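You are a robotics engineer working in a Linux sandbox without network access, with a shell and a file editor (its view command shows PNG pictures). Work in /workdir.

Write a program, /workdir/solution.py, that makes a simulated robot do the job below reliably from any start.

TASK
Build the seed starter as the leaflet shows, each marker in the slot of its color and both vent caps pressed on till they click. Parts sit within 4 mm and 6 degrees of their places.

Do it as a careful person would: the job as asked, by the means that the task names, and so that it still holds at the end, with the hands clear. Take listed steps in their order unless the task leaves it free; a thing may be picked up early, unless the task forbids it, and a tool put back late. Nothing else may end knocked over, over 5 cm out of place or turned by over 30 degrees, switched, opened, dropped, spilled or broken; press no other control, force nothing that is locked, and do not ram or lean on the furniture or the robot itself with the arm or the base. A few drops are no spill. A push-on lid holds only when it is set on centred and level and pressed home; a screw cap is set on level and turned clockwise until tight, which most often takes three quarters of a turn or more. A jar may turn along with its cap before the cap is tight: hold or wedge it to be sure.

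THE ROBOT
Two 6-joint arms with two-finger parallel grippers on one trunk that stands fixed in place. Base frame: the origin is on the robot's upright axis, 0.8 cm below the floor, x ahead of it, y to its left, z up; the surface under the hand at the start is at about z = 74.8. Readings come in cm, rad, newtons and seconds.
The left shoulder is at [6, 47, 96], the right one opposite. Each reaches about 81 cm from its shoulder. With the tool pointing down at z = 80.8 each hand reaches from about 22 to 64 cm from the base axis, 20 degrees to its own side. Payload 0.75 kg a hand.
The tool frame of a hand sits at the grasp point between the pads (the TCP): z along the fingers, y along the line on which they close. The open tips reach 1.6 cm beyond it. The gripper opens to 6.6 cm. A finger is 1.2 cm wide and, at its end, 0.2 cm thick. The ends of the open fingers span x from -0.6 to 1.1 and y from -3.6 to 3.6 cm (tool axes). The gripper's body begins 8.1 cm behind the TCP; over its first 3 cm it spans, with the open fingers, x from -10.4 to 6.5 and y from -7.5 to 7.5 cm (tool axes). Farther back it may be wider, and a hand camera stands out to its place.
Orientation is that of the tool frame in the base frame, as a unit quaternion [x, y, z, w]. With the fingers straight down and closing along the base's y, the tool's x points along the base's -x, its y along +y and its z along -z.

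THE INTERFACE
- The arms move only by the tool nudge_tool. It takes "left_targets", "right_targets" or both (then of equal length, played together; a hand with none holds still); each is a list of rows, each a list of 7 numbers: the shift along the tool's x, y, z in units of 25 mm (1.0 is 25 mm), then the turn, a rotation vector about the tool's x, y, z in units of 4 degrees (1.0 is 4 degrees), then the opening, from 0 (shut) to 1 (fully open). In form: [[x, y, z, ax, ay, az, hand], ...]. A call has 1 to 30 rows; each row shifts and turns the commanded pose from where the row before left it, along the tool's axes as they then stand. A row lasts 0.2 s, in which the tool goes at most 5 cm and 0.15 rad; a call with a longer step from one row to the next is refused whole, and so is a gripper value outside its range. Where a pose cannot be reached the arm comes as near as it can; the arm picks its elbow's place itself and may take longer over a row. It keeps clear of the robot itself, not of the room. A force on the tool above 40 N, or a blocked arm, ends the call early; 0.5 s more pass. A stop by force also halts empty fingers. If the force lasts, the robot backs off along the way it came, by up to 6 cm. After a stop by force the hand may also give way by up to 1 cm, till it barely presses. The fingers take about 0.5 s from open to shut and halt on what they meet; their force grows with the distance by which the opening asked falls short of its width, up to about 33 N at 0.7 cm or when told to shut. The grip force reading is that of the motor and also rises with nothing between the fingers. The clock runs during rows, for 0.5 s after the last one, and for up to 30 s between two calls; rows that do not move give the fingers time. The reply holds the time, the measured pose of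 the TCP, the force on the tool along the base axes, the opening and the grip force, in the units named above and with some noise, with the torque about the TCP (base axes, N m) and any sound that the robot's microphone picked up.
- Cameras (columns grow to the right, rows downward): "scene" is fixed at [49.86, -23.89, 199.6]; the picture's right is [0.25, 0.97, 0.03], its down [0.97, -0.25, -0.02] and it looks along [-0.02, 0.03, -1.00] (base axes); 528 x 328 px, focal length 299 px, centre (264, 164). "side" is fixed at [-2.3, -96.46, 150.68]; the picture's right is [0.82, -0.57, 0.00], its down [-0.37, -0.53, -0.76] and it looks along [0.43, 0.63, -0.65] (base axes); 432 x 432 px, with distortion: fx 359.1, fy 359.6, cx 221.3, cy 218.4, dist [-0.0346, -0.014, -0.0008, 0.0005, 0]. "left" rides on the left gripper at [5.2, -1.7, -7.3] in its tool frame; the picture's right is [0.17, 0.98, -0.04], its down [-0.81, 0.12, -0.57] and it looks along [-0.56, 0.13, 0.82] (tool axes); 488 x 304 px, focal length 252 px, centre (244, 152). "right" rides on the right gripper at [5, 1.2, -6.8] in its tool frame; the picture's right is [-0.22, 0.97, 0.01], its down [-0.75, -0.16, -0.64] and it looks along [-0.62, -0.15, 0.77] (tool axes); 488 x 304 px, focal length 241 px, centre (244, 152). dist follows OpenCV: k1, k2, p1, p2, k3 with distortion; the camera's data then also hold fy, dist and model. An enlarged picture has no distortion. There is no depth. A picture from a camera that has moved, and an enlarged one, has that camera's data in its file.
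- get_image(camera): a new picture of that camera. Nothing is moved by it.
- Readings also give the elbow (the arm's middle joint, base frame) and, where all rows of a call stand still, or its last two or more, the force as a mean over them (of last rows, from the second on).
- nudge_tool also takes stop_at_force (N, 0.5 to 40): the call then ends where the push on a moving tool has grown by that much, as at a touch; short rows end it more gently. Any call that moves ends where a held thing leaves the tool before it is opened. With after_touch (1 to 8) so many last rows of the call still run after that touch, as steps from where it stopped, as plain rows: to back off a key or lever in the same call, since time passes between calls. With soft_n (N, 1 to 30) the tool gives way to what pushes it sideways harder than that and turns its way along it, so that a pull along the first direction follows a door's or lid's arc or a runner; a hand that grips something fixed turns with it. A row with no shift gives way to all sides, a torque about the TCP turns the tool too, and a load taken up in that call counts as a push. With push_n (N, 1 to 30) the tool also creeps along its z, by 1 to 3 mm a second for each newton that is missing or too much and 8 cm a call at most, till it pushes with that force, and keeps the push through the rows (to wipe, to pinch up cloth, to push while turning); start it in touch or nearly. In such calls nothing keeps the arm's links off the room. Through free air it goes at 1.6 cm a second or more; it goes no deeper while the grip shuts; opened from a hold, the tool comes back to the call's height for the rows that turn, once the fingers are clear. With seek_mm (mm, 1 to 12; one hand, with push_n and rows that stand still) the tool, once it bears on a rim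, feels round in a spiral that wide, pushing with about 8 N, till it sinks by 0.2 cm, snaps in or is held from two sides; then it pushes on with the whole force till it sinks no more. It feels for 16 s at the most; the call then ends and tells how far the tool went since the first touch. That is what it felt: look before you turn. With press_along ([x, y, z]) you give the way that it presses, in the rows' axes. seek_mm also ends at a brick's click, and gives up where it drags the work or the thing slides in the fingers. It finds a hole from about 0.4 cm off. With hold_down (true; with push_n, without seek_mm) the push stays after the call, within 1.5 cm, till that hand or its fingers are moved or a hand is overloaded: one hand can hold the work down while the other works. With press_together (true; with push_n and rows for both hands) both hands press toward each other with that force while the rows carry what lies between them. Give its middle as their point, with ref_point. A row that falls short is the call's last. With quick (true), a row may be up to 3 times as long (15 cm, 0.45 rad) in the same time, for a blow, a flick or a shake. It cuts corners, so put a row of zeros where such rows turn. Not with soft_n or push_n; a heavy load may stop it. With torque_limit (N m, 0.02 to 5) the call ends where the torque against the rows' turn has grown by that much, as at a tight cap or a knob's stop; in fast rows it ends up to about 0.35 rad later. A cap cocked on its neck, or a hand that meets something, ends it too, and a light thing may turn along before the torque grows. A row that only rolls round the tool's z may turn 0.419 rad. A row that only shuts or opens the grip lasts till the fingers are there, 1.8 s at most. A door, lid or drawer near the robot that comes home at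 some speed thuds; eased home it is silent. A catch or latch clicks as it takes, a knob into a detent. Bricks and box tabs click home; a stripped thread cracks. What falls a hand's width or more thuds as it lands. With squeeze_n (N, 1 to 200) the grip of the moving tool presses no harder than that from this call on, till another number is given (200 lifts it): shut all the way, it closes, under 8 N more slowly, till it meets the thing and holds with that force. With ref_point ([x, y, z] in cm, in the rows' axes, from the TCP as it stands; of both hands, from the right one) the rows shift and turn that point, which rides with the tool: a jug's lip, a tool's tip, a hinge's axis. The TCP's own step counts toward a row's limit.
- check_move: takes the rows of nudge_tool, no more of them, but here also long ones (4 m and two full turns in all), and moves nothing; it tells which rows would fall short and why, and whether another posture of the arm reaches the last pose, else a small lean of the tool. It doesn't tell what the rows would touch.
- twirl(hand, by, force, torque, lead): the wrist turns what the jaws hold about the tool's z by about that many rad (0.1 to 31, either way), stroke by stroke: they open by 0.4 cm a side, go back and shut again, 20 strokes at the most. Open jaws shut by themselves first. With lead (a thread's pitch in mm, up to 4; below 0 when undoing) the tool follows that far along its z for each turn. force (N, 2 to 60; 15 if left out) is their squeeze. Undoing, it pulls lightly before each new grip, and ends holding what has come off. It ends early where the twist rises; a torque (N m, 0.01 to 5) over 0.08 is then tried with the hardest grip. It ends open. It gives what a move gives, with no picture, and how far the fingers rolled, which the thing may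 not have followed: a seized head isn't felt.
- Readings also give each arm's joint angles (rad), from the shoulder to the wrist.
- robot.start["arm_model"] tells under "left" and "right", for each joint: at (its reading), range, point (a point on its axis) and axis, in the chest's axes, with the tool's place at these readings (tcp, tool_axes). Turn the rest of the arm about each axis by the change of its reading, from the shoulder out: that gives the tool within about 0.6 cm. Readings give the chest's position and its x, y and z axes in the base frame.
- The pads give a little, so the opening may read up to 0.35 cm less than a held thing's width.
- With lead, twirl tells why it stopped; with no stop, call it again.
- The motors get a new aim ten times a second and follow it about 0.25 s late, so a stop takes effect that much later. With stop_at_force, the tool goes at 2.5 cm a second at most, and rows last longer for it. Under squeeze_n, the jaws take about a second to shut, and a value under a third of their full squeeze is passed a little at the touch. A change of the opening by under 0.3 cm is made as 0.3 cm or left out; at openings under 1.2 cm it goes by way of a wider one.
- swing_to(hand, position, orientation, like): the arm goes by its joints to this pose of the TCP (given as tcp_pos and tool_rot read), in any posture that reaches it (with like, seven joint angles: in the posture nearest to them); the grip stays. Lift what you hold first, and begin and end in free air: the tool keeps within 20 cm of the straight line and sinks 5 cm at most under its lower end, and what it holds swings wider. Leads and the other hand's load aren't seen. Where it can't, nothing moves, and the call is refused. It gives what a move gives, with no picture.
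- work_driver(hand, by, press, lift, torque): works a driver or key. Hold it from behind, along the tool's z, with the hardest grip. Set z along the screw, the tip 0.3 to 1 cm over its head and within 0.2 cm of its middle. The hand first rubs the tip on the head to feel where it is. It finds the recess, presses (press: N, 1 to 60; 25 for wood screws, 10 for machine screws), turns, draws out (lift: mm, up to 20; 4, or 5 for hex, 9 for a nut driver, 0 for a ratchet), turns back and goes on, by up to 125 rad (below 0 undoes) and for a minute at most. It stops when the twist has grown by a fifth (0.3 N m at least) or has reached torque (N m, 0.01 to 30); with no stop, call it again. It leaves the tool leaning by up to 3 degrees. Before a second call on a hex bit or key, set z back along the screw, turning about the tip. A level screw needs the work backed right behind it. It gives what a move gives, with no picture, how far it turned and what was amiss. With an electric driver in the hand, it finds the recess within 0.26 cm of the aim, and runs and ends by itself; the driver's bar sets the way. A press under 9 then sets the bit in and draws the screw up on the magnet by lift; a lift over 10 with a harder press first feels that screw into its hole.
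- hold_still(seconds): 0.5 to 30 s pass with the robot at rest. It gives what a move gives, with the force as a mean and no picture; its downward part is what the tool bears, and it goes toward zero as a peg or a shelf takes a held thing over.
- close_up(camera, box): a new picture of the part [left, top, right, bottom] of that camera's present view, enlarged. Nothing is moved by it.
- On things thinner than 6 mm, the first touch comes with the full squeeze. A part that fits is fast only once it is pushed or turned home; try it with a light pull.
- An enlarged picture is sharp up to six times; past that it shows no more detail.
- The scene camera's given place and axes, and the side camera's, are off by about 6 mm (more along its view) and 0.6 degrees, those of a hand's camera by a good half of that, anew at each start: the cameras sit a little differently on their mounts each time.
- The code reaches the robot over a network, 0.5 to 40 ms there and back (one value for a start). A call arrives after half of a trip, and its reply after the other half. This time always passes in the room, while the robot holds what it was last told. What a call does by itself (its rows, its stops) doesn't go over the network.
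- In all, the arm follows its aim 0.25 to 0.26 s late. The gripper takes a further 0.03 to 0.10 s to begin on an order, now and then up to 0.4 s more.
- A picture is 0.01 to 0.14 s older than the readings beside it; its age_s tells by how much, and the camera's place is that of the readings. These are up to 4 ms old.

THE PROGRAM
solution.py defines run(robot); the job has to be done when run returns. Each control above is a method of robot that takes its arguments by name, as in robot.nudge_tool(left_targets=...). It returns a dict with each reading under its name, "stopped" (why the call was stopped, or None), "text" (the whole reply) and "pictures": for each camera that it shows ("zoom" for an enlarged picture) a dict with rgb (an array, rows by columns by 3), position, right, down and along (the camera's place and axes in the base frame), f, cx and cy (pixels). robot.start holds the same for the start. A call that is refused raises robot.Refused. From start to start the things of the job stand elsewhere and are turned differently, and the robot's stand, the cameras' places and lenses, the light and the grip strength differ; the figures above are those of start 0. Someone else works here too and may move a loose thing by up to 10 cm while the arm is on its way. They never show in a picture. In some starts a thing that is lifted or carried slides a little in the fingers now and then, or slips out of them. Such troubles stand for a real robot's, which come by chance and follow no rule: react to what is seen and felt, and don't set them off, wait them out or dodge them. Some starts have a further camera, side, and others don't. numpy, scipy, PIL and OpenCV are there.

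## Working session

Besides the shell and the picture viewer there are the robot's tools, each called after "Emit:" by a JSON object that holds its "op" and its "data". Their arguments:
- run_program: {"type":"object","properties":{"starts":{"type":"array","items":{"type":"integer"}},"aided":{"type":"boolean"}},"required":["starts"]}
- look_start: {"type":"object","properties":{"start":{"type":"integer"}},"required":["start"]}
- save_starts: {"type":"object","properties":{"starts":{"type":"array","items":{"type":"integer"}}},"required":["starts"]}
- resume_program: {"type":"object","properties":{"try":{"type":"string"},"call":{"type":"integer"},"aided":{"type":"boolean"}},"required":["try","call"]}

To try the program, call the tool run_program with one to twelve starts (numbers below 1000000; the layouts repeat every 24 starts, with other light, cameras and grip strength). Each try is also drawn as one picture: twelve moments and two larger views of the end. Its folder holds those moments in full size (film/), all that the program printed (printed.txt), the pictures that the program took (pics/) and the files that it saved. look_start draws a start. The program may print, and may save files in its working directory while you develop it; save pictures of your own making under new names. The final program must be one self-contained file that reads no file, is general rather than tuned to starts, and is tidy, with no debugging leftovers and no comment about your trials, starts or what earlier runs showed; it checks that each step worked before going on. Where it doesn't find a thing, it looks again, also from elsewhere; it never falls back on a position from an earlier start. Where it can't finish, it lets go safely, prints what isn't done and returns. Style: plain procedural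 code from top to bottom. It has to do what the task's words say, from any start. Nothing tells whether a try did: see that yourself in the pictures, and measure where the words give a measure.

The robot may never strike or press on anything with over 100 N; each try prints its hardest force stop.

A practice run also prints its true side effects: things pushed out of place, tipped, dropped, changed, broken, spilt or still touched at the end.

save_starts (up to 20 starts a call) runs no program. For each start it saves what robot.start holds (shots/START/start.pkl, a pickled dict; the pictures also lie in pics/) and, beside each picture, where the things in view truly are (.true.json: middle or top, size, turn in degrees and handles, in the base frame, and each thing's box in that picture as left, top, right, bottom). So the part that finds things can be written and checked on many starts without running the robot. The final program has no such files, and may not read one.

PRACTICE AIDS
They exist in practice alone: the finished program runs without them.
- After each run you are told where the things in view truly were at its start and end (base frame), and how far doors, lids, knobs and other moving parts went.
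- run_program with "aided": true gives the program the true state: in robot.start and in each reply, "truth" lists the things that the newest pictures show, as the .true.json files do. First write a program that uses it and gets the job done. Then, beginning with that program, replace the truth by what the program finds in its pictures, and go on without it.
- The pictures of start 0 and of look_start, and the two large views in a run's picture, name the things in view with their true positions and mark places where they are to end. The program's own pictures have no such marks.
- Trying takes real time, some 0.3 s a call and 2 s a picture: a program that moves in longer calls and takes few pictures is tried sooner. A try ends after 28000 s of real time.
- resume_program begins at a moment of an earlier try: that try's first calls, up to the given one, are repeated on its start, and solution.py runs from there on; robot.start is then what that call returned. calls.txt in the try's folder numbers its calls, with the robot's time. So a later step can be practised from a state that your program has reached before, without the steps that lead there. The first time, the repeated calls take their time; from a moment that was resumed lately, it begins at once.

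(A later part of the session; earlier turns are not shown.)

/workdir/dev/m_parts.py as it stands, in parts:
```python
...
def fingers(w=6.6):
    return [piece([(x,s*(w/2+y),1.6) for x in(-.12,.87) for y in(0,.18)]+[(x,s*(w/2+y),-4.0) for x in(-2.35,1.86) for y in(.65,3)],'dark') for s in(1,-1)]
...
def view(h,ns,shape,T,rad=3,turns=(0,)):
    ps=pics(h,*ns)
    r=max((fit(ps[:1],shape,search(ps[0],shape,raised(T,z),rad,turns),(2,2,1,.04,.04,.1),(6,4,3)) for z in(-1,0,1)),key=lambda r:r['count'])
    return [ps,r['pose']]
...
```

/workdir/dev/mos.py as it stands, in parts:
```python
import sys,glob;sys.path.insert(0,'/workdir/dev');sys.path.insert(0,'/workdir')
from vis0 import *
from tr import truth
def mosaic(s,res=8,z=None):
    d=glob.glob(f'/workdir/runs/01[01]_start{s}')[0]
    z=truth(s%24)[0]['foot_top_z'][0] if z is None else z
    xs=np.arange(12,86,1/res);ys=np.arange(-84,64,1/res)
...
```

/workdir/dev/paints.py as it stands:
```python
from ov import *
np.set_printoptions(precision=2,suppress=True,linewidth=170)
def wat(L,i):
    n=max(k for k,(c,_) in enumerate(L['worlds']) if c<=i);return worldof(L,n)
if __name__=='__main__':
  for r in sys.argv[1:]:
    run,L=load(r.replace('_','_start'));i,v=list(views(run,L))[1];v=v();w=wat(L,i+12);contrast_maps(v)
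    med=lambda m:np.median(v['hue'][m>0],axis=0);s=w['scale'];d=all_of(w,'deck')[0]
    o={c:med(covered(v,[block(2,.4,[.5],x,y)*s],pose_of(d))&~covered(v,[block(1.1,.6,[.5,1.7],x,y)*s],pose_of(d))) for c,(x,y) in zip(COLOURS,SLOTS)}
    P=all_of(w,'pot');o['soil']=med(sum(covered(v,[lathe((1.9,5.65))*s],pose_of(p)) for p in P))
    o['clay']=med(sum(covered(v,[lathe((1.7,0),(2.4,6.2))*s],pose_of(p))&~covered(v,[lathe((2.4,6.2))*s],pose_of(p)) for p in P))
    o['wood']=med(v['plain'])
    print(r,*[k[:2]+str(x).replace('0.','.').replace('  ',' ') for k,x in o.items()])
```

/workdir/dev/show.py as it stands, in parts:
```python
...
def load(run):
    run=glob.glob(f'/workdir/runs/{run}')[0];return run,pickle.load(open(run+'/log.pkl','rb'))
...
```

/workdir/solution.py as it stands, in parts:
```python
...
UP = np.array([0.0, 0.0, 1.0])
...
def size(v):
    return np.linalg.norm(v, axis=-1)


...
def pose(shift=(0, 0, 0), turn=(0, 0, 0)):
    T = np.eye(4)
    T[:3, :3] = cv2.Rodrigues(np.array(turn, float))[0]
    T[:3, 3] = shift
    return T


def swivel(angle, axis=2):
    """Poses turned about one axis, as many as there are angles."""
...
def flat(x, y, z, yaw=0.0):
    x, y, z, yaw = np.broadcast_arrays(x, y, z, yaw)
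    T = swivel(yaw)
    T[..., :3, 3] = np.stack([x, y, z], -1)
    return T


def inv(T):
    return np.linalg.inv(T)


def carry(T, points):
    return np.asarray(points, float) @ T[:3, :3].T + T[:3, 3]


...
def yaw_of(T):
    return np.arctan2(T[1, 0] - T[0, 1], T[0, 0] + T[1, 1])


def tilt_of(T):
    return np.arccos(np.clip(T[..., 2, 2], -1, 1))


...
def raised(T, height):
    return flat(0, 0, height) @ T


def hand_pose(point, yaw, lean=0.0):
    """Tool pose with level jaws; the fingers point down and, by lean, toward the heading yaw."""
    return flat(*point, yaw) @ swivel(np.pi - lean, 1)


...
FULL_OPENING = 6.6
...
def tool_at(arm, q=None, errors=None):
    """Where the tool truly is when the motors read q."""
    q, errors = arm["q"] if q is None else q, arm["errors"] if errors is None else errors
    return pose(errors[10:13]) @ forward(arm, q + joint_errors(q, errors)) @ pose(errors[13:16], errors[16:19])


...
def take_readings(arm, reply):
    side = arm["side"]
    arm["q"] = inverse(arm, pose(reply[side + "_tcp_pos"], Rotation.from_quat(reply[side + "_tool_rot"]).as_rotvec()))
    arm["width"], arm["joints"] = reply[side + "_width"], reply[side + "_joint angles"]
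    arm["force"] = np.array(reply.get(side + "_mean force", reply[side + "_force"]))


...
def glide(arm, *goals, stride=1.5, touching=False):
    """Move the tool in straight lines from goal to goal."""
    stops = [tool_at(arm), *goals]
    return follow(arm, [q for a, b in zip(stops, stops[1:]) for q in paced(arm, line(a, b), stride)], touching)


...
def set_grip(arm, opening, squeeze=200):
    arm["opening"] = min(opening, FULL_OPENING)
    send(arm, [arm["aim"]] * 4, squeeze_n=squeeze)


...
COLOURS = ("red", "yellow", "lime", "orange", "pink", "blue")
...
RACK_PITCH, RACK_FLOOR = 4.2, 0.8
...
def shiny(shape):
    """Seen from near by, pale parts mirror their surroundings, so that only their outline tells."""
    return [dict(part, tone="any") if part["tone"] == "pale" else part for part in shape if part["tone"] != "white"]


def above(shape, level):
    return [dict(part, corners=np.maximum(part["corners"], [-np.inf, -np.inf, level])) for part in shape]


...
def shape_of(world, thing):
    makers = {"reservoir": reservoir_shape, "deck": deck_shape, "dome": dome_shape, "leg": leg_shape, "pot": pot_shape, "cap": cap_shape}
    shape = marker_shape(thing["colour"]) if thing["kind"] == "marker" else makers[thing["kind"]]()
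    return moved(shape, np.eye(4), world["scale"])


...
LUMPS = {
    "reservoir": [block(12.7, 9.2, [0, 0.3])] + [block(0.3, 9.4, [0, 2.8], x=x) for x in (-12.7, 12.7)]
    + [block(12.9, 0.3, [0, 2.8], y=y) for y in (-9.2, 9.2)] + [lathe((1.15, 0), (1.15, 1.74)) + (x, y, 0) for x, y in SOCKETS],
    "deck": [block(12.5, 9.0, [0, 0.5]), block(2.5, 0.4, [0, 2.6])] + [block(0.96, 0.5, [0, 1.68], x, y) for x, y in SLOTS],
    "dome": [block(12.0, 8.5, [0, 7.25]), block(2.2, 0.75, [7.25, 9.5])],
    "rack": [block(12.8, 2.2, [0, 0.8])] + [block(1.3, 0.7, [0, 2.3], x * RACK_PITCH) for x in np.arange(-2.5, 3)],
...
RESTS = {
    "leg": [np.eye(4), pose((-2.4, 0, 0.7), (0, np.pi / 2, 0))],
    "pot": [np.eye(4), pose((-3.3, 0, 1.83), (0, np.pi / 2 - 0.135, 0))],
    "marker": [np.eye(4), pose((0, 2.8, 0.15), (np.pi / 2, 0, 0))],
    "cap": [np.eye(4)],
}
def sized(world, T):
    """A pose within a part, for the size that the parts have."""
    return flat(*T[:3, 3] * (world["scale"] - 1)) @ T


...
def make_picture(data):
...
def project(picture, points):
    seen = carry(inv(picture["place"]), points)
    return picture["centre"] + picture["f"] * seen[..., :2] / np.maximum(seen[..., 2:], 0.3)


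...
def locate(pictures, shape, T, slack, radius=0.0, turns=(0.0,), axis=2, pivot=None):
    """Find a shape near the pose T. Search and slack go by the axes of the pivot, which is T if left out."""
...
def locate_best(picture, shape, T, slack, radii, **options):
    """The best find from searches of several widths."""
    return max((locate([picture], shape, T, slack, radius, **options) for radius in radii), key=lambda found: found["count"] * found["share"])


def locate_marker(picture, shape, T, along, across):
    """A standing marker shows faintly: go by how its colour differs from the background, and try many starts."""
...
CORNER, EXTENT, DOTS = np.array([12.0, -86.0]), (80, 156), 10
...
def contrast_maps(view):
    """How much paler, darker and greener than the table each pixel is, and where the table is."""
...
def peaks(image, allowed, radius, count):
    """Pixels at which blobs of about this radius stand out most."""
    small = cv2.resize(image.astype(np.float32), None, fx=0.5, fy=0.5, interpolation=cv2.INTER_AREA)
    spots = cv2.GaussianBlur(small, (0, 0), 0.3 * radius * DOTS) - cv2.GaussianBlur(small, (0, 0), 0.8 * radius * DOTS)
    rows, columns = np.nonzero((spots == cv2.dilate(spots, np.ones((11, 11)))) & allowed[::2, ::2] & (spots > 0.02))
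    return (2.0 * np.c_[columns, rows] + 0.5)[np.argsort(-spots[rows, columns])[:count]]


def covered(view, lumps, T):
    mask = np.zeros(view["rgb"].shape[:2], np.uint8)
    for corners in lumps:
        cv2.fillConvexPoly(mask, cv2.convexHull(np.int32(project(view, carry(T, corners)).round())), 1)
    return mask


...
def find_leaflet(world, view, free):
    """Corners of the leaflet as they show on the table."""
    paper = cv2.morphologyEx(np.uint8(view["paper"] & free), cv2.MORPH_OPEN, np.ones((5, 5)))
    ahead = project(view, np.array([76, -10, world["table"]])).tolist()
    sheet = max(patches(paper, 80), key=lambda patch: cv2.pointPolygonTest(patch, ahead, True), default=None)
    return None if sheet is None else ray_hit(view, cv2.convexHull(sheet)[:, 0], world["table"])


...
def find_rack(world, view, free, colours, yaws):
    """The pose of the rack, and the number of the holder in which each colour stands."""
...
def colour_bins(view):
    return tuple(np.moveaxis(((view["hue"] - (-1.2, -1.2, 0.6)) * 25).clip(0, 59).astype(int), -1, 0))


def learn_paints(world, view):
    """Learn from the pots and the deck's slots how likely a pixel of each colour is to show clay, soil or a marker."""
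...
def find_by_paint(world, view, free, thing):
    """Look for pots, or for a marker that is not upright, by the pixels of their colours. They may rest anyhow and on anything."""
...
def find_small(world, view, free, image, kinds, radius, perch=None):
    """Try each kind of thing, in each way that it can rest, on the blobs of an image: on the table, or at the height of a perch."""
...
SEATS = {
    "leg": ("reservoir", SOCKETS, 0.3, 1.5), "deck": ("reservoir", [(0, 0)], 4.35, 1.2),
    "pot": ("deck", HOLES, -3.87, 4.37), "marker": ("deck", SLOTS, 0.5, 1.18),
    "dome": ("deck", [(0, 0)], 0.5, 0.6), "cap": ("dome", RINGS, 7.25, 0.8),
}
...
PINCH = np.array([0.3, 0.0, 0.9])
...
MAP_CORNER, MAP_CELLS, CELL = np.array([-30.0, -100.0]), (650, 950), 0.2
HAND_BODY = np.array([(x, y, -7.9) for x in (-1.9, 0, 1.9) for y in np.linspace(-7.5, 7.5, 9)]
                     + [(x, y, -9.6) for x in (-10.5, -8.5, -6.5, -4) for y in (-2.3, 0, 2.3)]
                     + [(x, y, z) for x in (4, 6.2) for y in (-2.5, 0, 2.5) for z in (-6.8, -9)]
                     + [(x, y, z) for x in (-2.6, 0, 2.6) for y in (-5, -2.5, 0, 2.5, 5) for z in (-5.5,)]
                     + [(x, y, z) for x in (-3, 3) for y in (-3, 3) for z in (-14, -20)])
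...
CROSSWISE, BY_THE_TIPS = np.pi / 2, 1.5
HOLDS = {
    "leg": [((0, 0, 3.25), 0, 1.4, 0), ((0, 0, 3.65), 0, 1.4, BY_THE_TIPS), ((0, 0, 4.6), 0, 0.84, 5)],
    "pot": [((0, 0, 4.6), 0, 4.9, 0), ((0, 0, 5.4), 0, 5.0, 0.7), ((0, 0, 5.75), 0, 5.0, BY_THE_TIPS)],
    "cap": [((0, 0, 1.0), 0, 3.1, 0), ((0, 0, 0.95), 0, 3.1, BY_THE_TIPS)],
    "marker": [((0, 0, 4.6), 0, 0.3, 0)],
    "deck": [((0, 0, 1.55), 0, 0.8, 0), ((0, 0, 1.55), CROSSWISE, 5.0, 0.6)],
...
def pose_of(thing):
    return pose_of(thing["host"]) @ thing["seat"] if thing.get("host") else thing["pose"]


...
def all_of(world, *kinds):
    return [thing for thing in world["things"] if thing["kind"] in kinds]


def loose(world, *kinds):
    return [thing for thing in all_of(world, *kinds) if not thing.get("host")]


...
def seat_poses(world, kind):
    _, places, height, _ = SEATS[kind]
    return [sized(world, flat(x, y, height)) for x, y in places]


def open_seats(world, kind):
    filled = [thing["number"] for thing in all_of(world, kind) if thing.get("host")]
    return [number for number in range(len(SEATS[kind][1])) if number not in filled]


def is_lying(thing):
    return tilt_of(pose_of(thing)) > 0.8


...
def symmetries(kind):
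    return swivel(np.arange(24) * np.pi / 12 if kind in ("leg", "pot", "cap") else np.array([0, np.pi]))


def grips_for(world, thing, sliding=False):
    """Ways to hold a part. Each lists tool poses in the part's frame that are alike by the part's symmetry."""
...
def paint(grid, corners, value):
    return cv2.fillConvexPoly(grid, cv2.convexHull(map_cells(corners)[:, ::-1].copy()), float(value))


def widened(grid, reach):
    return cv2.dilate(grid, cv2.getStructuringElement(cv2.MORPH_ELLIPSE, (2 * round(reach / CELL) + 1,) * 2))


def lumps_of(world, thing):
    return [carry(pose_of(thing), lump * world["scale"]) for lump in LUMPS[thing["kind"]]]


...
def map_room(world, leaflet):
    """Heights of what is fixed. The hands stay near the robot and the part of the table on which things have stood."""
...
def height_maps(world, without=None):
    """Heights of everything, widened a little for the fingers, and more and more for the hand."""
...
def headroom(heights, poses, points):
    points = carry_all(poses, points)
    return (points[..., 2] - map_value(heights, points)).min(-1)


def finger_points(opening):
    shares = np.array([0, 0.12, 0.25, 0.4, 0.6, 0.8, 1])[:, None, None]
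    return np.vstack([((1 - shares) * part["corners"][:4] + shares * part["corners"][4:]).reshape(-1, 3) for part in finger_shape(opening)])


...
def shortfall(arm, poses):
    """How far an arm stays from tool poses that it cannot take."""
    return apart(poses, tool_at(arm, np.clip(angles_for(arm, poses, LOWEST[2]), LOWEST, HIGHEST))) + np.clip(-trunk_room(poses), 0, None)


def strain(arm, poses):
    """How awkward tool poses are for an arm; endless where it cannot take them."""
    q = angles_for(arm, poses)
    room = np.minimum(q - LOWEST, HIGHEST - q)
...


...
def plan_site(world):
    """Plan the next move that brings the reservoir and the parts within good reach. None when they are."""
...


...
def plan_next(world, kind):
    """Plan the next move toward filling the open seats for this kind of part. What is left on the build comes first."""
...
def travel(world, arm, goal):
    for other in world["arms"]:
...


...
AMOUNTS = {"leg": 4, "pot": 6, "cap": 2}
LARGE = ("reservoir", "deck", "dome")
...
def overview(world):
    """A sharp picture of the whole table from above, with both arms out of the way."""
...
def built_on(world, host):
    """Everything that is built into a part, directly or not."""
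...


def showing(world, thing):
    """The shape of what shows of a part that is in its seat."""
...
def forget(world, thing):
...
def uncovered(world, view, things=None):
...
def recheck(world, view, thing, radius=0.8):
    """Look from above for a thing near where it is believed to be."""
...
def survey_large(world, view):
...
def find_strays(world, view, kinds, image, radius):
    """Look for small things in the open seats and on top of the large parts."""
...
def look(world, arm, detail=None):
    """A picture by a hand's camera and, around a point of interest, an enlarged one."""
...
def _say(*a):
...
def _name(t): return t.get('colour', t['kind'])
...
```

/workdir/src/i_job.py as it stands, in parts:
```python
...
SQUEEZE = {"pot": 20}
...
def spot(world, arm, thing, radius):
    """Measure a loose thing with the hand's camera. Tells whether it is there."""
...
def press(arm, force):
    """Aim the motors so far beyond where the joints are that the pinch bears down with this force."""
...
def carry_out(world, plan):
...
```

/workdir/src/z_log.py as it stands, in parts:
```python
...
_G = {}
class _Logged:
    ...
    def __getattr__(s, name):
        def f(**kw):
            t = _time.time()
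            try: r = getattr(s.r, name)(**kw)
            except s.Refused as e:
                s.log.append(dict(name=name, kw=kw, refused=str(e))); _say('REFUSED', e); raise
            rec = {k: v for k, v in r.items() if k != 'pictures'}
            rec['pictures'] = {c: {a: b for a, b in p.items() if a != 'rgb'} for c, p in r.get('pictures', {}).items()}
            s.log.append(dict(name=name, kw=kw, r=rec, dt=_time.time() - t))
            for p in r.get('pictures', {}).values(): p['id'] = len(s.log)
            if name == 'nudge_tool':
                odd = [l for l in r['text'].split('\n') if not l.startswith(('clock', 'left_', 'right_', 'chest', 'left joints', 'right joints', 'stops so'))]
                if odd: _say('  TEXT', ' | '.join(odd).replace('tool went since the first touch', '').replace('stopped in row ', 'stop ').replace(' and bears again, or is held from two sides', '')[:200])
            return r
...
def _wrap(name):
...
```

View /workdir/pics/a.png

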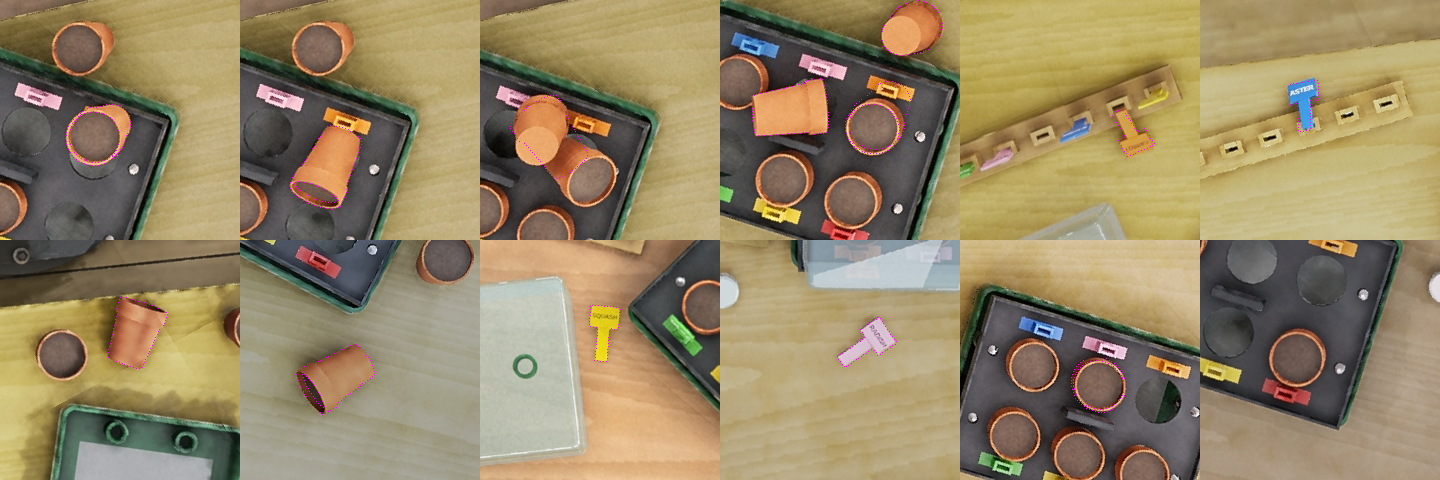

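```bash
cd /workdir && ./ed <<'E'
ed('d', '''    for pixel in peaks(np.max(evidence, 0).clip(0), free, 2.5 if potted else 1.5, 4):
''', '''    blobs = np.max(evidence, 0).clip(0)
    for pixel in peaks(blobs, cv2.blur(blobs, (19, 19)) > 0.6, 2.5 if potted else 1.5, 4):
''')
ed('e', ('def grips_for', 'def map_cells'), '''def grips_for(world, thing, sliding=False):
    """Ways to hold a part. Each lists tool poses in the part's frame that are alike by the part's symmetry."""
    kind, lying = thing["kind"], is_lying(thing)
    leans = np.arange(-5, 11 if sliding else 7) if kind in LARGE else np.arange(-7, 14) if lying else np.r_[-6:7, 7:9.1:0.5]
    leans = np.r_[-21:-8, leans, 14:22] if tilt_of(thing["pose"]) > 1.75 else leans
    best_view = {"leg": 0.3, "marker": 0.2, "cap": 0.2}.get(kind, 0.1)
    holds = [BY_THE_EDGES] if lying and kind == "marker" else (TOW_HOLDS if sliding else HOLDS)[kind]
    grips = []
    for (point, yaw, width, drawback), lean in itertools.product(holds, leans / 8):
        grip = hand_pose(np.multiply(point, world["scale"]), yaw, lean) @ pose(-PINCH - 0.4 * (drawback >= BY_THE_TIPS) * UP)
        if holds == [BY_THE_EDGES]:
            grip[1, 3] += np.sign(lean) * (0.03 - (np.sign(lean) * carry(grip, finger_points(0))[:, 1]).max())
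        blind = kind in ("leg", "marker") and lean < 0
        slant = (2.5 if sliding or lying or kind in AMOUNTS else 6) * (lean - best_view) ** 2
        grips.append({"poses": symmetries(kind) @ grip, "width": width * world["scale"], "cost": drawback + blind + min(slant, 5)})
    return grips


''', '''TOW_HOLDS = {''', '''# A marker that lies flat is taken by the edges of its head, with the very ends of the fingers.
BY_THE_EDGES = ((0, 0, 4.6), CROSSWISE, 3.0, 0)
TOW_HOLDS = {''',
'''    for rest in RESTS[kind] if is_lying(thing) else [np.eye(4)]:
''', '''    for rest in RESTS[kind] if is_lying(thing) else [np.eye(4)]:
''',
'''    relay = thing["kind"] != "marker" and plan_relay''', '''    relay = (thing["kind"] != "marker" or is_lying(thing)) and plan_relay''')
ed('b', '''    "marker": [np.eye(4), pose''', '''    "marker": [pose''', ''', about its middle: standing first.''', ''', about its middle.''')
ed('g', ('def find_strays', 'def look_down'), '''def find_strays(world, view, free, kinds, image, radius):
    """Look for small things where they may have fallen: on top of others and in the open seats."""
    finds, free = [], free & uncovered(world, view, all_of(world, "pot", "cap"))
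    for perch in all_of(world, *LARGE) if "pot" not in kinds else ():
        if not any(thing["kind"] in LARGE for thing in built_on(world, perch)):
            lump = lumps_of(world, perch)[0]
            finds += find_small(world, view, (covered(view, [lump], np.eye(4)) > 0) & (free | (perch["kind"] == "dome")), image, kinds, radius, lump[:, 2].max())
    if "pot" in kinds:
        finds = find_by_paint(world, view, free, {"kind": "pot"})
    for kind in kinds:
        for host, number in itertools.product(all_of(world, SEATS[kind][0]), open_seats(world, kind)):
            T = pose_of(host) @ seat_poses(world, kind)[number]
            if locate([view], showing(world, {"kind": kind})[kind == "pot":], T, (0.15, 0.15, 0.05, 0.002, 0.002, 0.002))["share"] > 0.65:
                finds.append({"kind": kind, "pose": T, "score": 0.8 if kind == "pot" else 0.7, "fallen": True})
    return finds


def middle_of(world, thing):
    return pose_of(thing) @ pose(LUMPS[thing["kind"]][0][:, 2].max() * 0.6 * world["scale"] * UP)


def survey_small(world, view, free, kinds, image, radius):
    """Look for missing things of these kinds. They may be hidden where they were; a place where a hand has looked in vain counts for less."""
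    finds = []
    for thing in loose(world, *kinds):
        if thing.get("fallen") or not recheck(world, view, thing):
            forget(world, thing)
            hidden = cv2.mean(np.uint8(uncovered(world, view)), covered(view, lumps_of(world, thing), np.eye(4)))[0] < 0.75
            finds += [dict(thing, score=0.7)] * (hidden and not thing.get("fallen"))
    lacking = [kind for kind in kinds if len(all_of(world, kind)) < AMOUNTS[kind]]
    astray = [kind for kind in lacking if kind in world["dropped"] or (kind == "pot" and world["paints"])]
    finds += find_small(world, view, free & uncovered(world, view), image, lacking, radius) if lacking else []
    finds += find_strays(world, view, free, astray, image, radius) if astray else []
    for found in sorted(finds, key=lambda found: -found["score"] * 0.6 ** sum(size((found["pose"] - T)[:3, 3]) < 1.5 for T in world["vacant"])):
        known = [project(view, middle_of(world, thing)[:3, 3]) for thing in all_of(world, found["kind"]) + [found]]
        if len(known) <= AMOUNTS[found["kind"]] and all(size(pixel - known[-1]) > 1.2 * radius * DOTS for pixel in known[:-1]):
            world["things"].append(found)


def markers_of(world, colour):
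    return [marker for marker in all_of(world, "marker") if marker["colour"] == colour]


def survey_markers(world, view, free):
    """Note what looks like a lying marker. If one of those that should still be in the rack is missing, find the rack anew."""
    for colour in COLOURS if world["paints"] else ():
        finds = find_by_paint(world, view, free & uncovered(world, view, loose(world, "pot")), {"kind": "marker", "colour": colour})
        if finds:
            for marker in filter(is_lying, markers_of(world, colour)):
                forget(world, marker)
            world["things"].append(max(finds, key=lambda found: found["score"]))
    colours, racks = world["racked"], all_of(world, "rack")
    if not all(markers_of(world, colour) for colour in colours):
        others = [thing for thing in world["things"] if thing["kind"] != "rack" and thing.get("colour") not in colours]
        yaws = [yaw_of(racks[0]["pose"])] if racks and len(colours) < 3 else np.arange(0, np.pi, 0.025)
        found = find_rack(world, view, free & uncovered(world, view, others), colours, yaws)
        if found:
            world["things"] = others + [{"kind": "rack", "pose": found[0]}] + [
                {"kind": "marker", "colour": colour, "pose": found[0] @ sized(world, flat((holder - 2.5) * RACK_PITCH, 0, RACK_FLOOR))}
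                for colour, holder in found[1].items()]


def survey(world, view):
    """Bring the places of all things up to date, and look for those that are missing."""
    survey_large(world, view)
    free = view["table"].copy()
    leaflet = find_leaflet(world, view, free & uncovered(world, view))
    if leaflet is not None:
        free &= covered(view, [leaflet], np.eye(4)) == 0
    free &= (cv2.blur(np.float32(view["plain"]), (121, 121)) > 0.2) | ~uncovered(world, view, all_of(world, *LARGE))
    survey_small(world, view, free, ["pot"], view["clay"], 2.5)
    survey_markers(world, view, free)
    survey_small(world, view, free, ["leg", "cap"], view["pale"], 1.2)
    map_room(world, leaflet)


''')
ed('d', '''    shape, bins, heights = shape_of(world, thing), colour_bins(view), height_maps(world, thing)[0]
''', '''    shape, bins = shape_of(world, thing), colour_bins(view)
    heights = height_maps(dict(world, things=all_of(world, "pot", "rack", *LARGE)))[0]
''')
ed('h', '''        survey(world)
''', '''        view = overview(world)
        survey(world, view)
        learn_paints(world, view)
''')
ed('y', '''"dropped": set()}''', '''"dropped": set(), "paints": {}}''', '''            for kind in SEATS:
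                if open_seats(world, kind) and not fill_seats(world, kind):
                    break
''', '''            build(world)
''')
ed('i', ('def spot(', 'def holding'), '''def spot(world, arm, thing, radius):
    """Measure a loose thing with the hand's camera. Tells whether it is there."""
    T, kind = thing["pose"], thing["kind"]
    round_one = kind in AMOUNTS and tilt_of(T) < 0.2
    rise, tilt = (radius, radius / 10) if thing.get("fallen") else (0.3 if kind in LARGE else 0.12, 0.006)
    slack = (radius, radius, rise, tilt, tilt, 0.002 if round_one else 0.08)
    picture, shape = look(world, arm)[0], shape_of(world, thing)
    if kind == "marker" and not is_lying(thing):
        found = locate_marker(picture, showing(world, thing), T, *((1.5, 1.5) if radius > 1 else (0, 0.75)))
    else:
        turns = np.linspace(-0.04, 0.04, 5) * radius if kind in LARGE else (0.0,)
        found = locate_best(picture, shiny(shape) if radius < 1 else shape, T, slack, (radius / 3, radius), turns=turns,
                            pivot=pose(carry(T, (kind in ("pot", "marker")) * 4 * UP)))
    if found["share"] > 0.45:
        thing["pose"] = found["pose"]
    return found["share"] > 0.45


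def discard(world, thing):
    world["vacant"].append(thing["pose"])
    forget(world, thing)


def examine(world, thing):
    """Have a hand look at a small fallen thing from the side, since its height and slant hardly show from above."""
    middle = middle_of(world, thing)
    views = np.array([hand_pose(middle[:3, 3], yaw, lean) @ pose((-1.5, 0, -8)) for yaw in np.arange(0, 6.2, 0.26) for lean in (0.2, 0.5)])
    views[:, 2, 3] += (1 - headroom(height_maps(world)[2], views, np.vstack([HAND_BODY, finger_points(FULL_OPENING)]))).clip(0)
    costs = np.array([strain(arm, views).clip(0, 5) + shortfall(arm, views) + abs(views[:, :3, 0] @ middle[:3, 2]) for arm in world["arms"]])
    arm, found = world["arms"][costs.min(1).argmin()], {"share": 0}
    arm["opening"] = FULL_OPENING
    if travel(world, arm, views[costs.min(0).argmin()]):
        picture, ray = look(world, arm)[0], (world["scene"]["place"] - middle)[:3, 3]
        starts = [pose(ray / ray[2] * rise) @ middle @ swivel(pitch, 0) for rise in np.arange(-4, 1.6, 0.5)
                  for pitch in ((-0.4, -0.2, 0, 0.2, 0.4) if thing["kind"] == "marker" else (0,)) if middle[2, 3] + rise > world["table"] - 0.2]
        found = max((locate([picture], shape_of(world, thing), T @ inv(middle) @ thing["pose"], (0.25, 0.25, 0.3, 0.1, 0.1, 0.05), 0.5, pivot=pose(T[:3, 3]))
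                     for T in starts), key=merit)
        _say('EXAMINE', _name(thing), found["share"], found["count"], carry(found["pose"], 2.8 * UP), tilt_of(found["pose"]))
    if found["share"] < 0.5:
        discard(world, thing)
        return
    thing["pose"] = found["pose"]
    thing["pose"] = raised(thing["pose"], max(0, world["table"] - lumps_of(world, thing)[0][:, 2].min()))
    world["things"] = [other for other in world["things"] if other is thing or other.get("colour", "") != thing.get("colour")]
    world["racked"] = [colour for colour in world["racked"] if colour != thing.get("colour")]


''', '''    asides = (4, -4, 2, -2) if thing["kind"] == "marker" else ()''', '''    asides = (4, -4, 2, -2) if thing["kind"] == "marker" and not is_lying(thing) else ()''',
'''    set_grip(arm, 0.0, SQUEEZE''', '''    if thing["kind"] == "marker" and is_lying(thing):
        press(arm, 4)
    set_grip(arm, 0.0, SQUEEZE''',
'''    survey(world)
    return done''', '''    survey(world, overview(world))
    return done''',
'''    done = glide(arm, raised(tool_at(arm), 2.6), stride=0.9)''', '''    T = plan["thing"]["pose"]
    done = glide(arm, pose(2.6 * (T[:3, 2] if tilt_of(T) < 1.2 else UP)) @ tool_at(arm), stride=0.9)''',
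('def fill_seats', ''), '''def fill_seats(world, kind):
    """Build in parts of a kind until all are in or something goes wrong."""
    sited = kind not in ("leg", "deck")
    for _ in range(24):
        plan = None if sited else plan_site(world)
        sited = not plan
        plan = plan or plan_next(world, kind)
        if not (plan and carry_out(world, plan) and open_seats(world, kind)):
            return


def due(world):
    """The kinds of parts that are still to be built in, in their order."""
    return [kind for kind in SEATS if open_seats(world, kind)]


def build(world):
    """Work through the leaflet. Before each step and after each mishap, look everything over anew."""
    rounds = dict.fromkeys(SEATS, 0)
    while due(world) and rounds[due(world)[0]] < 10:
        survey(world, overview(world))
        for thing in loose(world, "marker", *AMOUNTS):
            if thing.get("fallen") and thing["kind"] not in due(world)[1:] and (thing["kind"] != "marker" or is_lying(thing)):
                examine(world, thing)
        kind = due(world)[0]
        rounds[kind] += 1
        if world["stack seen"] and all_of(world, SEATS[kind][0]):
            fill_seats(world, kind)


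''')
ed('z', '''if who not in ('inspect_load', '<genexpr>')''', '''if who not in ('inspect_load', '<genexpr>', 'gapes')''', """'room', 'top')""", """'room', 'top', 'paints')""")
E
grep -n "def discard" -A4 src/i_job.py >/dev/null; python3 - <<'E'
s=open('/workdir/mk').read()
s=s.replace("print('_RES=%r'%base64.b64encode(zlib.compress(pickle.dumps((w,sc,L['start']['arm_model'])))))","""sys.path.insert(0,'/workdir/dev')
from paints import *
run='/workdir/runs/'+sys.argv[1].replace('_','_start');j,v=list(views(run,L))[1];v=v();w1=wat(L,j+12);contrast_maps(v);learn_paints(w1,v)
w=pickle.loads(w);w['paints']={k:np.uint8(x*20+.5) for k,x in w1['paints'].items()}
w['things']=[t for t in w['things'] if t['kind']!='rack']+all_of(w1,'rack');w=pickle.dumps(w)
print('_RES=%r'%base64.b64encode(zlib.compress(pickle.dumps((w,sc,L['start']['arm_model'])))))""").replace("world.update(w);","world.update(w);world['paints']={k:np.float32(x/20) for k,x in w['paints'].items()};")
open('/workdir/mk','w').write(s)
E
head -12 dev/dims.py; ./mk 036_73 526; ls -la solution.py
```

```text
import os;os.environ['OMP_NUM_THREADS']=os.environ['OPENBLAS_NUM_THREADS']='1'
import sys,glob,json,pickle;sys.path[:0]=['/workdir/dev','/workdir']
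for _f in sorted(glob.glob('/workdir/src/[a-y]_*.py')): exec(compile(open(_f).read(),_f,'exec'))
from PIL import Image
from mont import mont
np.set_printoptions(precision=3,suppress=True,linewidth=170)
def loadpic(f):
    d=json.load(open(f[:-3]+'json'));d['rgb']=np.array(Image.open(f).convert('RGB'));return make_picture(d)
def scaled(shape,s): return [dict(p,corners=p['corners']*s) for p in shape]
def draw(pic,items,k=1):
    im=cv2.resize(pic['rgb'].astype(np.uint8),None,fx=k,fy=k,interpolation=cv2.INTER_CUBIC)
    for shape,T in items:
-rw-r--r-- 1 agent agent 235466 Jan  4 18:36 solution.py
```

```bash
cd /workdir && cat > mk <<'E'
#!/bin/bash
# mk [RUN_START CALL]...: with arguments, the program resumes from the world noted at that call; UNTIL=kind stops there
cd /workdir; cat src/[a-y]_*.py src/z_log.py > solution.py
if [ -n "$1" ]; then python3 - "$@" >> solution.py <<'P'
import sys,pickle,zlib,base64
sys.path.insert(0,'/workdir/dev')
from paints import *
R={}
for r,call in zip(sys.argv[1::2],sys.argv[2::2]):
    run,L=load(r.replace('_','_start'));call=int(call)
    w=pickle.loads([w for n,w in L['worlds'] if n==call][-1])
    sc=dict(L['start']['pictures']['scene']);sc['rgb']=sc['rgb']*0
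    j,v=list(views(run,L))[1];v=v();w1=wat(L,j+12);contrast_maps(v);learn_paints(w1,v)
    w['paints']={k:np.uint8(x*20+.5) for k,x in w1['paints'].items()}
    R[[c['r']['clock'] for c in L['log'][:call] if 'clock' in c.get('r',{})][-1]]=(pickle.dumps(w),sc,L['start']['arm_model'])
print('_RES=%r'%base64.b64encode(zlib.compress(pickle.dumps(R))))
print('''_R=_pickle.loads(__import__('zlib').decompress(__import__('base64').b64decode(_RES)));_run2=run
def run(robot):
    _G['w'],sc,am=_R[min(_R,key=lambda t:abs(t-robot.start['clock']))];_G['start']=dict(pictures=dict(scene=sc),arm_model=am)
    if 'left_tcp_pos' not in robot.start:_G['start']=dict(robot.hold_still(seconds=.5),**_G['start'])
    _run2(robot)
def get_bearings(world):
    w=_pickle.loads(_G['w']);world['scene']['place']=w.pop('eye');_G['world']=world
    for a,b in zip(world['arms'],w.pop('arms')):a.update(b);take_readings(a,a['robot'].start);a['view']=dict(make_picture(a['robot'].get_image(camera=a['side'])['pictures'][a['side']]),place=a['mount'])
    world.update(w);world['paints']={k:np.float32(x/20) for k,x in w['paints'].items()};map_room(world,None);world['top']=widened(paint(np.zeros(MAP_CELLS,np.uint8),world['corners'],1),.6);return True''')
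P
fi
[ -n "$UNTIL" ] && cat >> solution.py <<P
@_wrap('fill_seats')
def _(f, world, kind):
    if kind == '$UNTIL': raise world['robot'].Refused('enough')
    f(world, kind)
P
[ -n "$DROPS" ] && echo "_DROPS.update($DROPS)" >> solution.py
python3 -m pyflakes solution.py 2>/dev/null | grep -v "redefinition\|_" | head; python3 -c "import ast;ast.parse(open('/workdir/solution.py').read())"
E
grep "PICK" runs/035_start60/trace.txt | grep -v FAILED | tail -12 | cut -c1-40 | head -6; UNTIL=dome ./mk 036_73 526 036_69 526
```

```text
434 PICK red right [27. -25.] lean 0.38 
458 PICK pink right [26. -29.] lean 0.25
495 PICK lime right [25. -33.] lean 0.13
521 PICK blue right [28. -21.] lean 0.13
551 PICK yellow right [29. -13.] lean 0.
566 PICK yellow right [39. -16.] lean 0.
```

Emit:
{"op": "resume_program", "data": {"try": "036_start73", "call": 526}}

```text
start 73: the program ran to its end; ended at 1210 s after 204 calls; force stops 0; side effects: none; picture: runs/042_start73/film.png
truly, at the start (base frame, cm): water reservoir middle [55.4, -1.9, 75.2], turned 21.0 degrees; deck leg middle [45.5, -17.0, 76.2], turned -149.0 degrees; deck leg middle [38.4, -14.7, 76.2], turned -141.0 degrees; deck leg middle [39.0, -39.8, 76.2], turned -147.0 degrees; deck leg middle [38.0, -32.1, 76.2], turned -177.0 degrees; pot deck middle [64.5, 32.2, 75.0], turned -69.0 degrees; sown pot middle [33.6, 25.9, 76.7], turned 4.0 degrees; tomato marker middle [44.8, -36.7, 77.2], turned -69.0 degrees; sown pot middle [47.1, 26.7, 76.7], turned -57.0 degrees; squash marker middle [40.5, -25.6, 77.2], turned -69.0 degrees; sown pot middle [29.0, 38.0, 76.7], turned -142.0 degrees; basil marker middle [47.4, -44.2, 77.2], turned -69.0 degrees; sown pot middle [48.4, 17.0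, 76.7], turned 171.0 degrees; carrot marker middle [41.9, -29.3, 77.2], turned -69.0 degrees; sown pot middle [36.5, 14.7, 76.7], turned -12.0 degrees; radish marker middle [45.9, -40.5, 77.2], turned -69.0 degrees
truly, at the end (base frame, cm): water reservoir middle [45.6, -1.3, 75.2], turned 52.0 degrees; deck leg middle [54.5, 4.7, 76.6], turned 169.0 degrees; deck leg middle [41.9, -11.4, 76.6], turned -156.0 degrees; deck leg middle [36.6, -7.2, 76.6], turned -46.0 degrees; deck leg middle [49.2, 8.9, 76.6], turned -101.0 degrees; pot deck middle [45.5, -1.4, 79.1], turned -128.0 degrees; sown pot middle [46.8, 6.0, 77.1], turned 25.0 degrees; tomato marker middle [54.7, -0.3, 81.0], turned 52.0 degrees; sown pot middle [52.1, 1.6, 77.1], turned -119.0 degrees; squash marker middle [50.7, -5.4, 81.0], turned 52.0 degrees; sown pot middle [44.2, -8.7, 77.1], turned 115.0 degrees; basil marker middle [46.9, -10.6, 81.0], turned 53.0 degrees; sown pot middle [48.1, -3.5, 77.1], turned 171.0 degrees; carrot marker middle [44.2, 7.8, 81.0], turned -128.0 degrees; sown pot middle [42.9, 0.8, 77.1], turned -20.0 degrees; radish marker middle [40.0, 3.0, 81.0], turned 52.0 degrees
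A call was refused: enough
Not built in: 1 x dome, 2 x cap
```

Emit:
{"op": "resume_program", "data": {"try": "036_start69", "call": 526}}

```text
start 69: the program ran to its end; ended at 978 s after 84 calls; force stops 0; side effects: none; picture: runs/043_start69/film.png
truly, at the start (base frame, cm): water reservoir middle [44.8, -1.4, 75.7], turned -86.0 degrees; deck leg middle [57.1, -4.5, 76.8], turned -62.0 degrees; deck leg middle [34.1, -12.4, 76.8], turned -37.0 degrees; deck leg middle [32.2, -19.3, 76.8], turned 94.0 degrees; deck leg middle [44.4, -29.9, 76.8], turned 140.0 degrees; pot deck middle [52.9, 36.3, 75.6], turned 45.0 degrees; sown pot middle [28.3, 12.5, 77.3], turned 79.0 degrees; tomato marker middle [35.0, -35.5, 77.7], turned -74.0 degrees; sown pot middle [25.5, 33.8, 77.3], turned 89.0 degrees; squash marker middle [31.7, -24.1, 77.7], turned -74.0 degrees; sown pot middle [22.3, 42.8, 77.3], turned 61.0 degrees; basil marker middle [37.0, -43.2, 77.7], turned -74.0 degrees; sown pot middle [28.5, 20.7, 77.3], turned -94.0 degrees; carrot marker middle [32.8, -27.9, 77.7], turned -74.0 degrees; sown pot middle [37.0, 21.6, 77.3], turned 110.0 degrees; radish marker middle [35.9, -39.4, 77.7], turned -74.0 degrees
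truly, at the end (base frame, cm): water reservoir middle [42.1, -2.8, 75.7], turned -96.0 degrees; deck leg middle [46.5, 7.0, 77.2], turned -50.0 degrees; deck leg middle [39.8, 7.7, 77.2], turned -32.0 degrees; deck leg middle [44.4, -13.3, 77.2], turned 115.0 degrees; deck leg middle [37.6, -12.6, 77.2], turned 165.0 degrees; pot deck middle [42.1, -2.7, 79.7], turned -96.0 degrees; sown pot middle [44.9, -9.3, 77.6], turned 40.0 degrees; tomato marker middle [49.3, 3.0, 81.6], turned -96.0 degrees; sown pot middle [45.7, -3.0, 77.7], turned -176.0 degrees; squash marker middle [48.7, -3.4, 81.6], turned -96.0 degrees; sown pot middle [38.6, -2.4, 77.6], turned -106.0 degrees; basil marker middle [48.0, -9.8, 81.6], turned 84.0 degrees; sown pot middle [46.2, 3.3, 77.6], turned -100.0 degrees; carrot marker middle [35.8, 4.4, 81.6], turned -96.0 degrees; sown pot middle [37.9, -8.9, 77.6], turned 57.0 degrees; radish marker middle [35.6, -2.0, 81.6], turned -96.0 degrees
A call was refused: enough
Not built in: 1 x dome, 2 x cap
```

```bash
cd /workdir; ./s 042; ./s 043; W=130 ./t 042_73 SURVEY 40 'recheck\|find_'
```

```text
73: |23 oraR>s oraL. yelR. pinR. bluR.. limR. | 321s A call was refused: enough
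Not built in: 1 x dome, 2 x cap
69: |23 bluR>ss bluR.. | 172s A call was refused: enough
Not built in: 1 x dome, 2 x cap
15 SURVEY 23 orange(42,-30 lying) orange z2.9 t2.05
17 EXAMINE orange .89 47 [43.97 -28.71 74.9] 1.97
17 PICK orange right [42 -30] lean 2.25 w 2.85 to None
19 fit#35 spot .96 51 [-.01 -.19 .09] [-.2 -.7 -.4]
21 fit#36 spot .94 60 [-.06 0 -.02] [0 .4 .3]
24 picked width 2.74
26 fit#37 load .90 56 [.06 -.05 0] [-.6 -.7 0]
28 fit#59 SLID .87 54 [.02 .02 -.02] [-.2 -.2 .3]
32 set 1.36 [-6 -12 2]
35 set_down ok
35 PICK orange left [34 13] lean .62 w 2.85 to 3
38 fit#69 spot 1.00 39 [-.44 -.2 -.39] [-.2 -1.3 0]
40 fit#70 spot 1.00 42 [-.02 .02 .02] [-.1 .2 0]
43 picked width 2.74
45 fit#71 load .95 39 [-.07 .05 0] [.1 .6 0]
49 fit#87 load .93 137 [-.04 .01 .03] [.4 .4 -.1]
49 fit#103 spot_host .63 219 [-.03 .26 .06] [-.3 -.2 .2]
49 fit#104 hand .80 97 [-.02 -.03 .03] [0 0 -.1]
61 pecks 9 bite [.04 -.05 -.53] [-5 5 3]
62 down [.08 -.01 -.29] [0 1 4]
64 fit#105 load .56 80 [.06 .06 0] [.6 -.6 -.3]
64 fit#106 spot_host .65 263 [-.08 0 .04] [-.1 -.4 .1]
64 fit#107 hand 1.00 45 [-.1 -.04 .01] [0 0 -.1]
64 fit#108 hand .29 10 [0 0 0] [0 0 0]
64 seated [.12 .06 -.22 .01 -.01 -.01]
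69 fit#109 confirm .88 15 [-.04 -.02 .01] [1.3 1 .7]
69 fit#110 confirm .76 13 [-.03 -.11 .01] [1.4 .9 .4]
69 fit#111 confirm .88 15 [-.02 0 -.09] [-1.3 1.1 -.6]
69 fit#112 spot_host .73 238 [.09 .01 .13] [-.1 -.1 -.5]
69 confirm .88 [-.07 0 -.27] .03
69 place ok
69 PICK yellow right [40 -25] lean .25 w .29 to 1
72 fit#113 spot 1.00 31 [-.51 .71 .03] [3.7 -.7 .3]
75 fit#114 spot .97 36 [0 .02 -.01] [0 .1 .7]
77 picked width .17
79 fit#115 load .97 31 [-.03 .02 -.01] [.3 0 -.6]
82 fit#131 load .99 94 [-.01 0 -.01] [.1 -.2 -.4]
82 fit#147 spot_host .77 296 [.17 -.14 .13] [-.1 .3 -.6]
82 fit#148 hand .96 108 [-.13 .01 .01] [0 0 0]
88 pecks 3 bite [-.04 .01 -.58] [-8 -8 0]
```

```bash
cd /workdir && DROPS="{'pot':[0,1,0,0,1],'marker':[0,0,1]}" ./mk; tail -2 solution.py
```

```text
        open('trace.txt', 'w').write('\n'.join(L.lines) + '\n')
_DROPS.update({'pot':[0,1,0,0,1],'marker':[0,0,1]})
```

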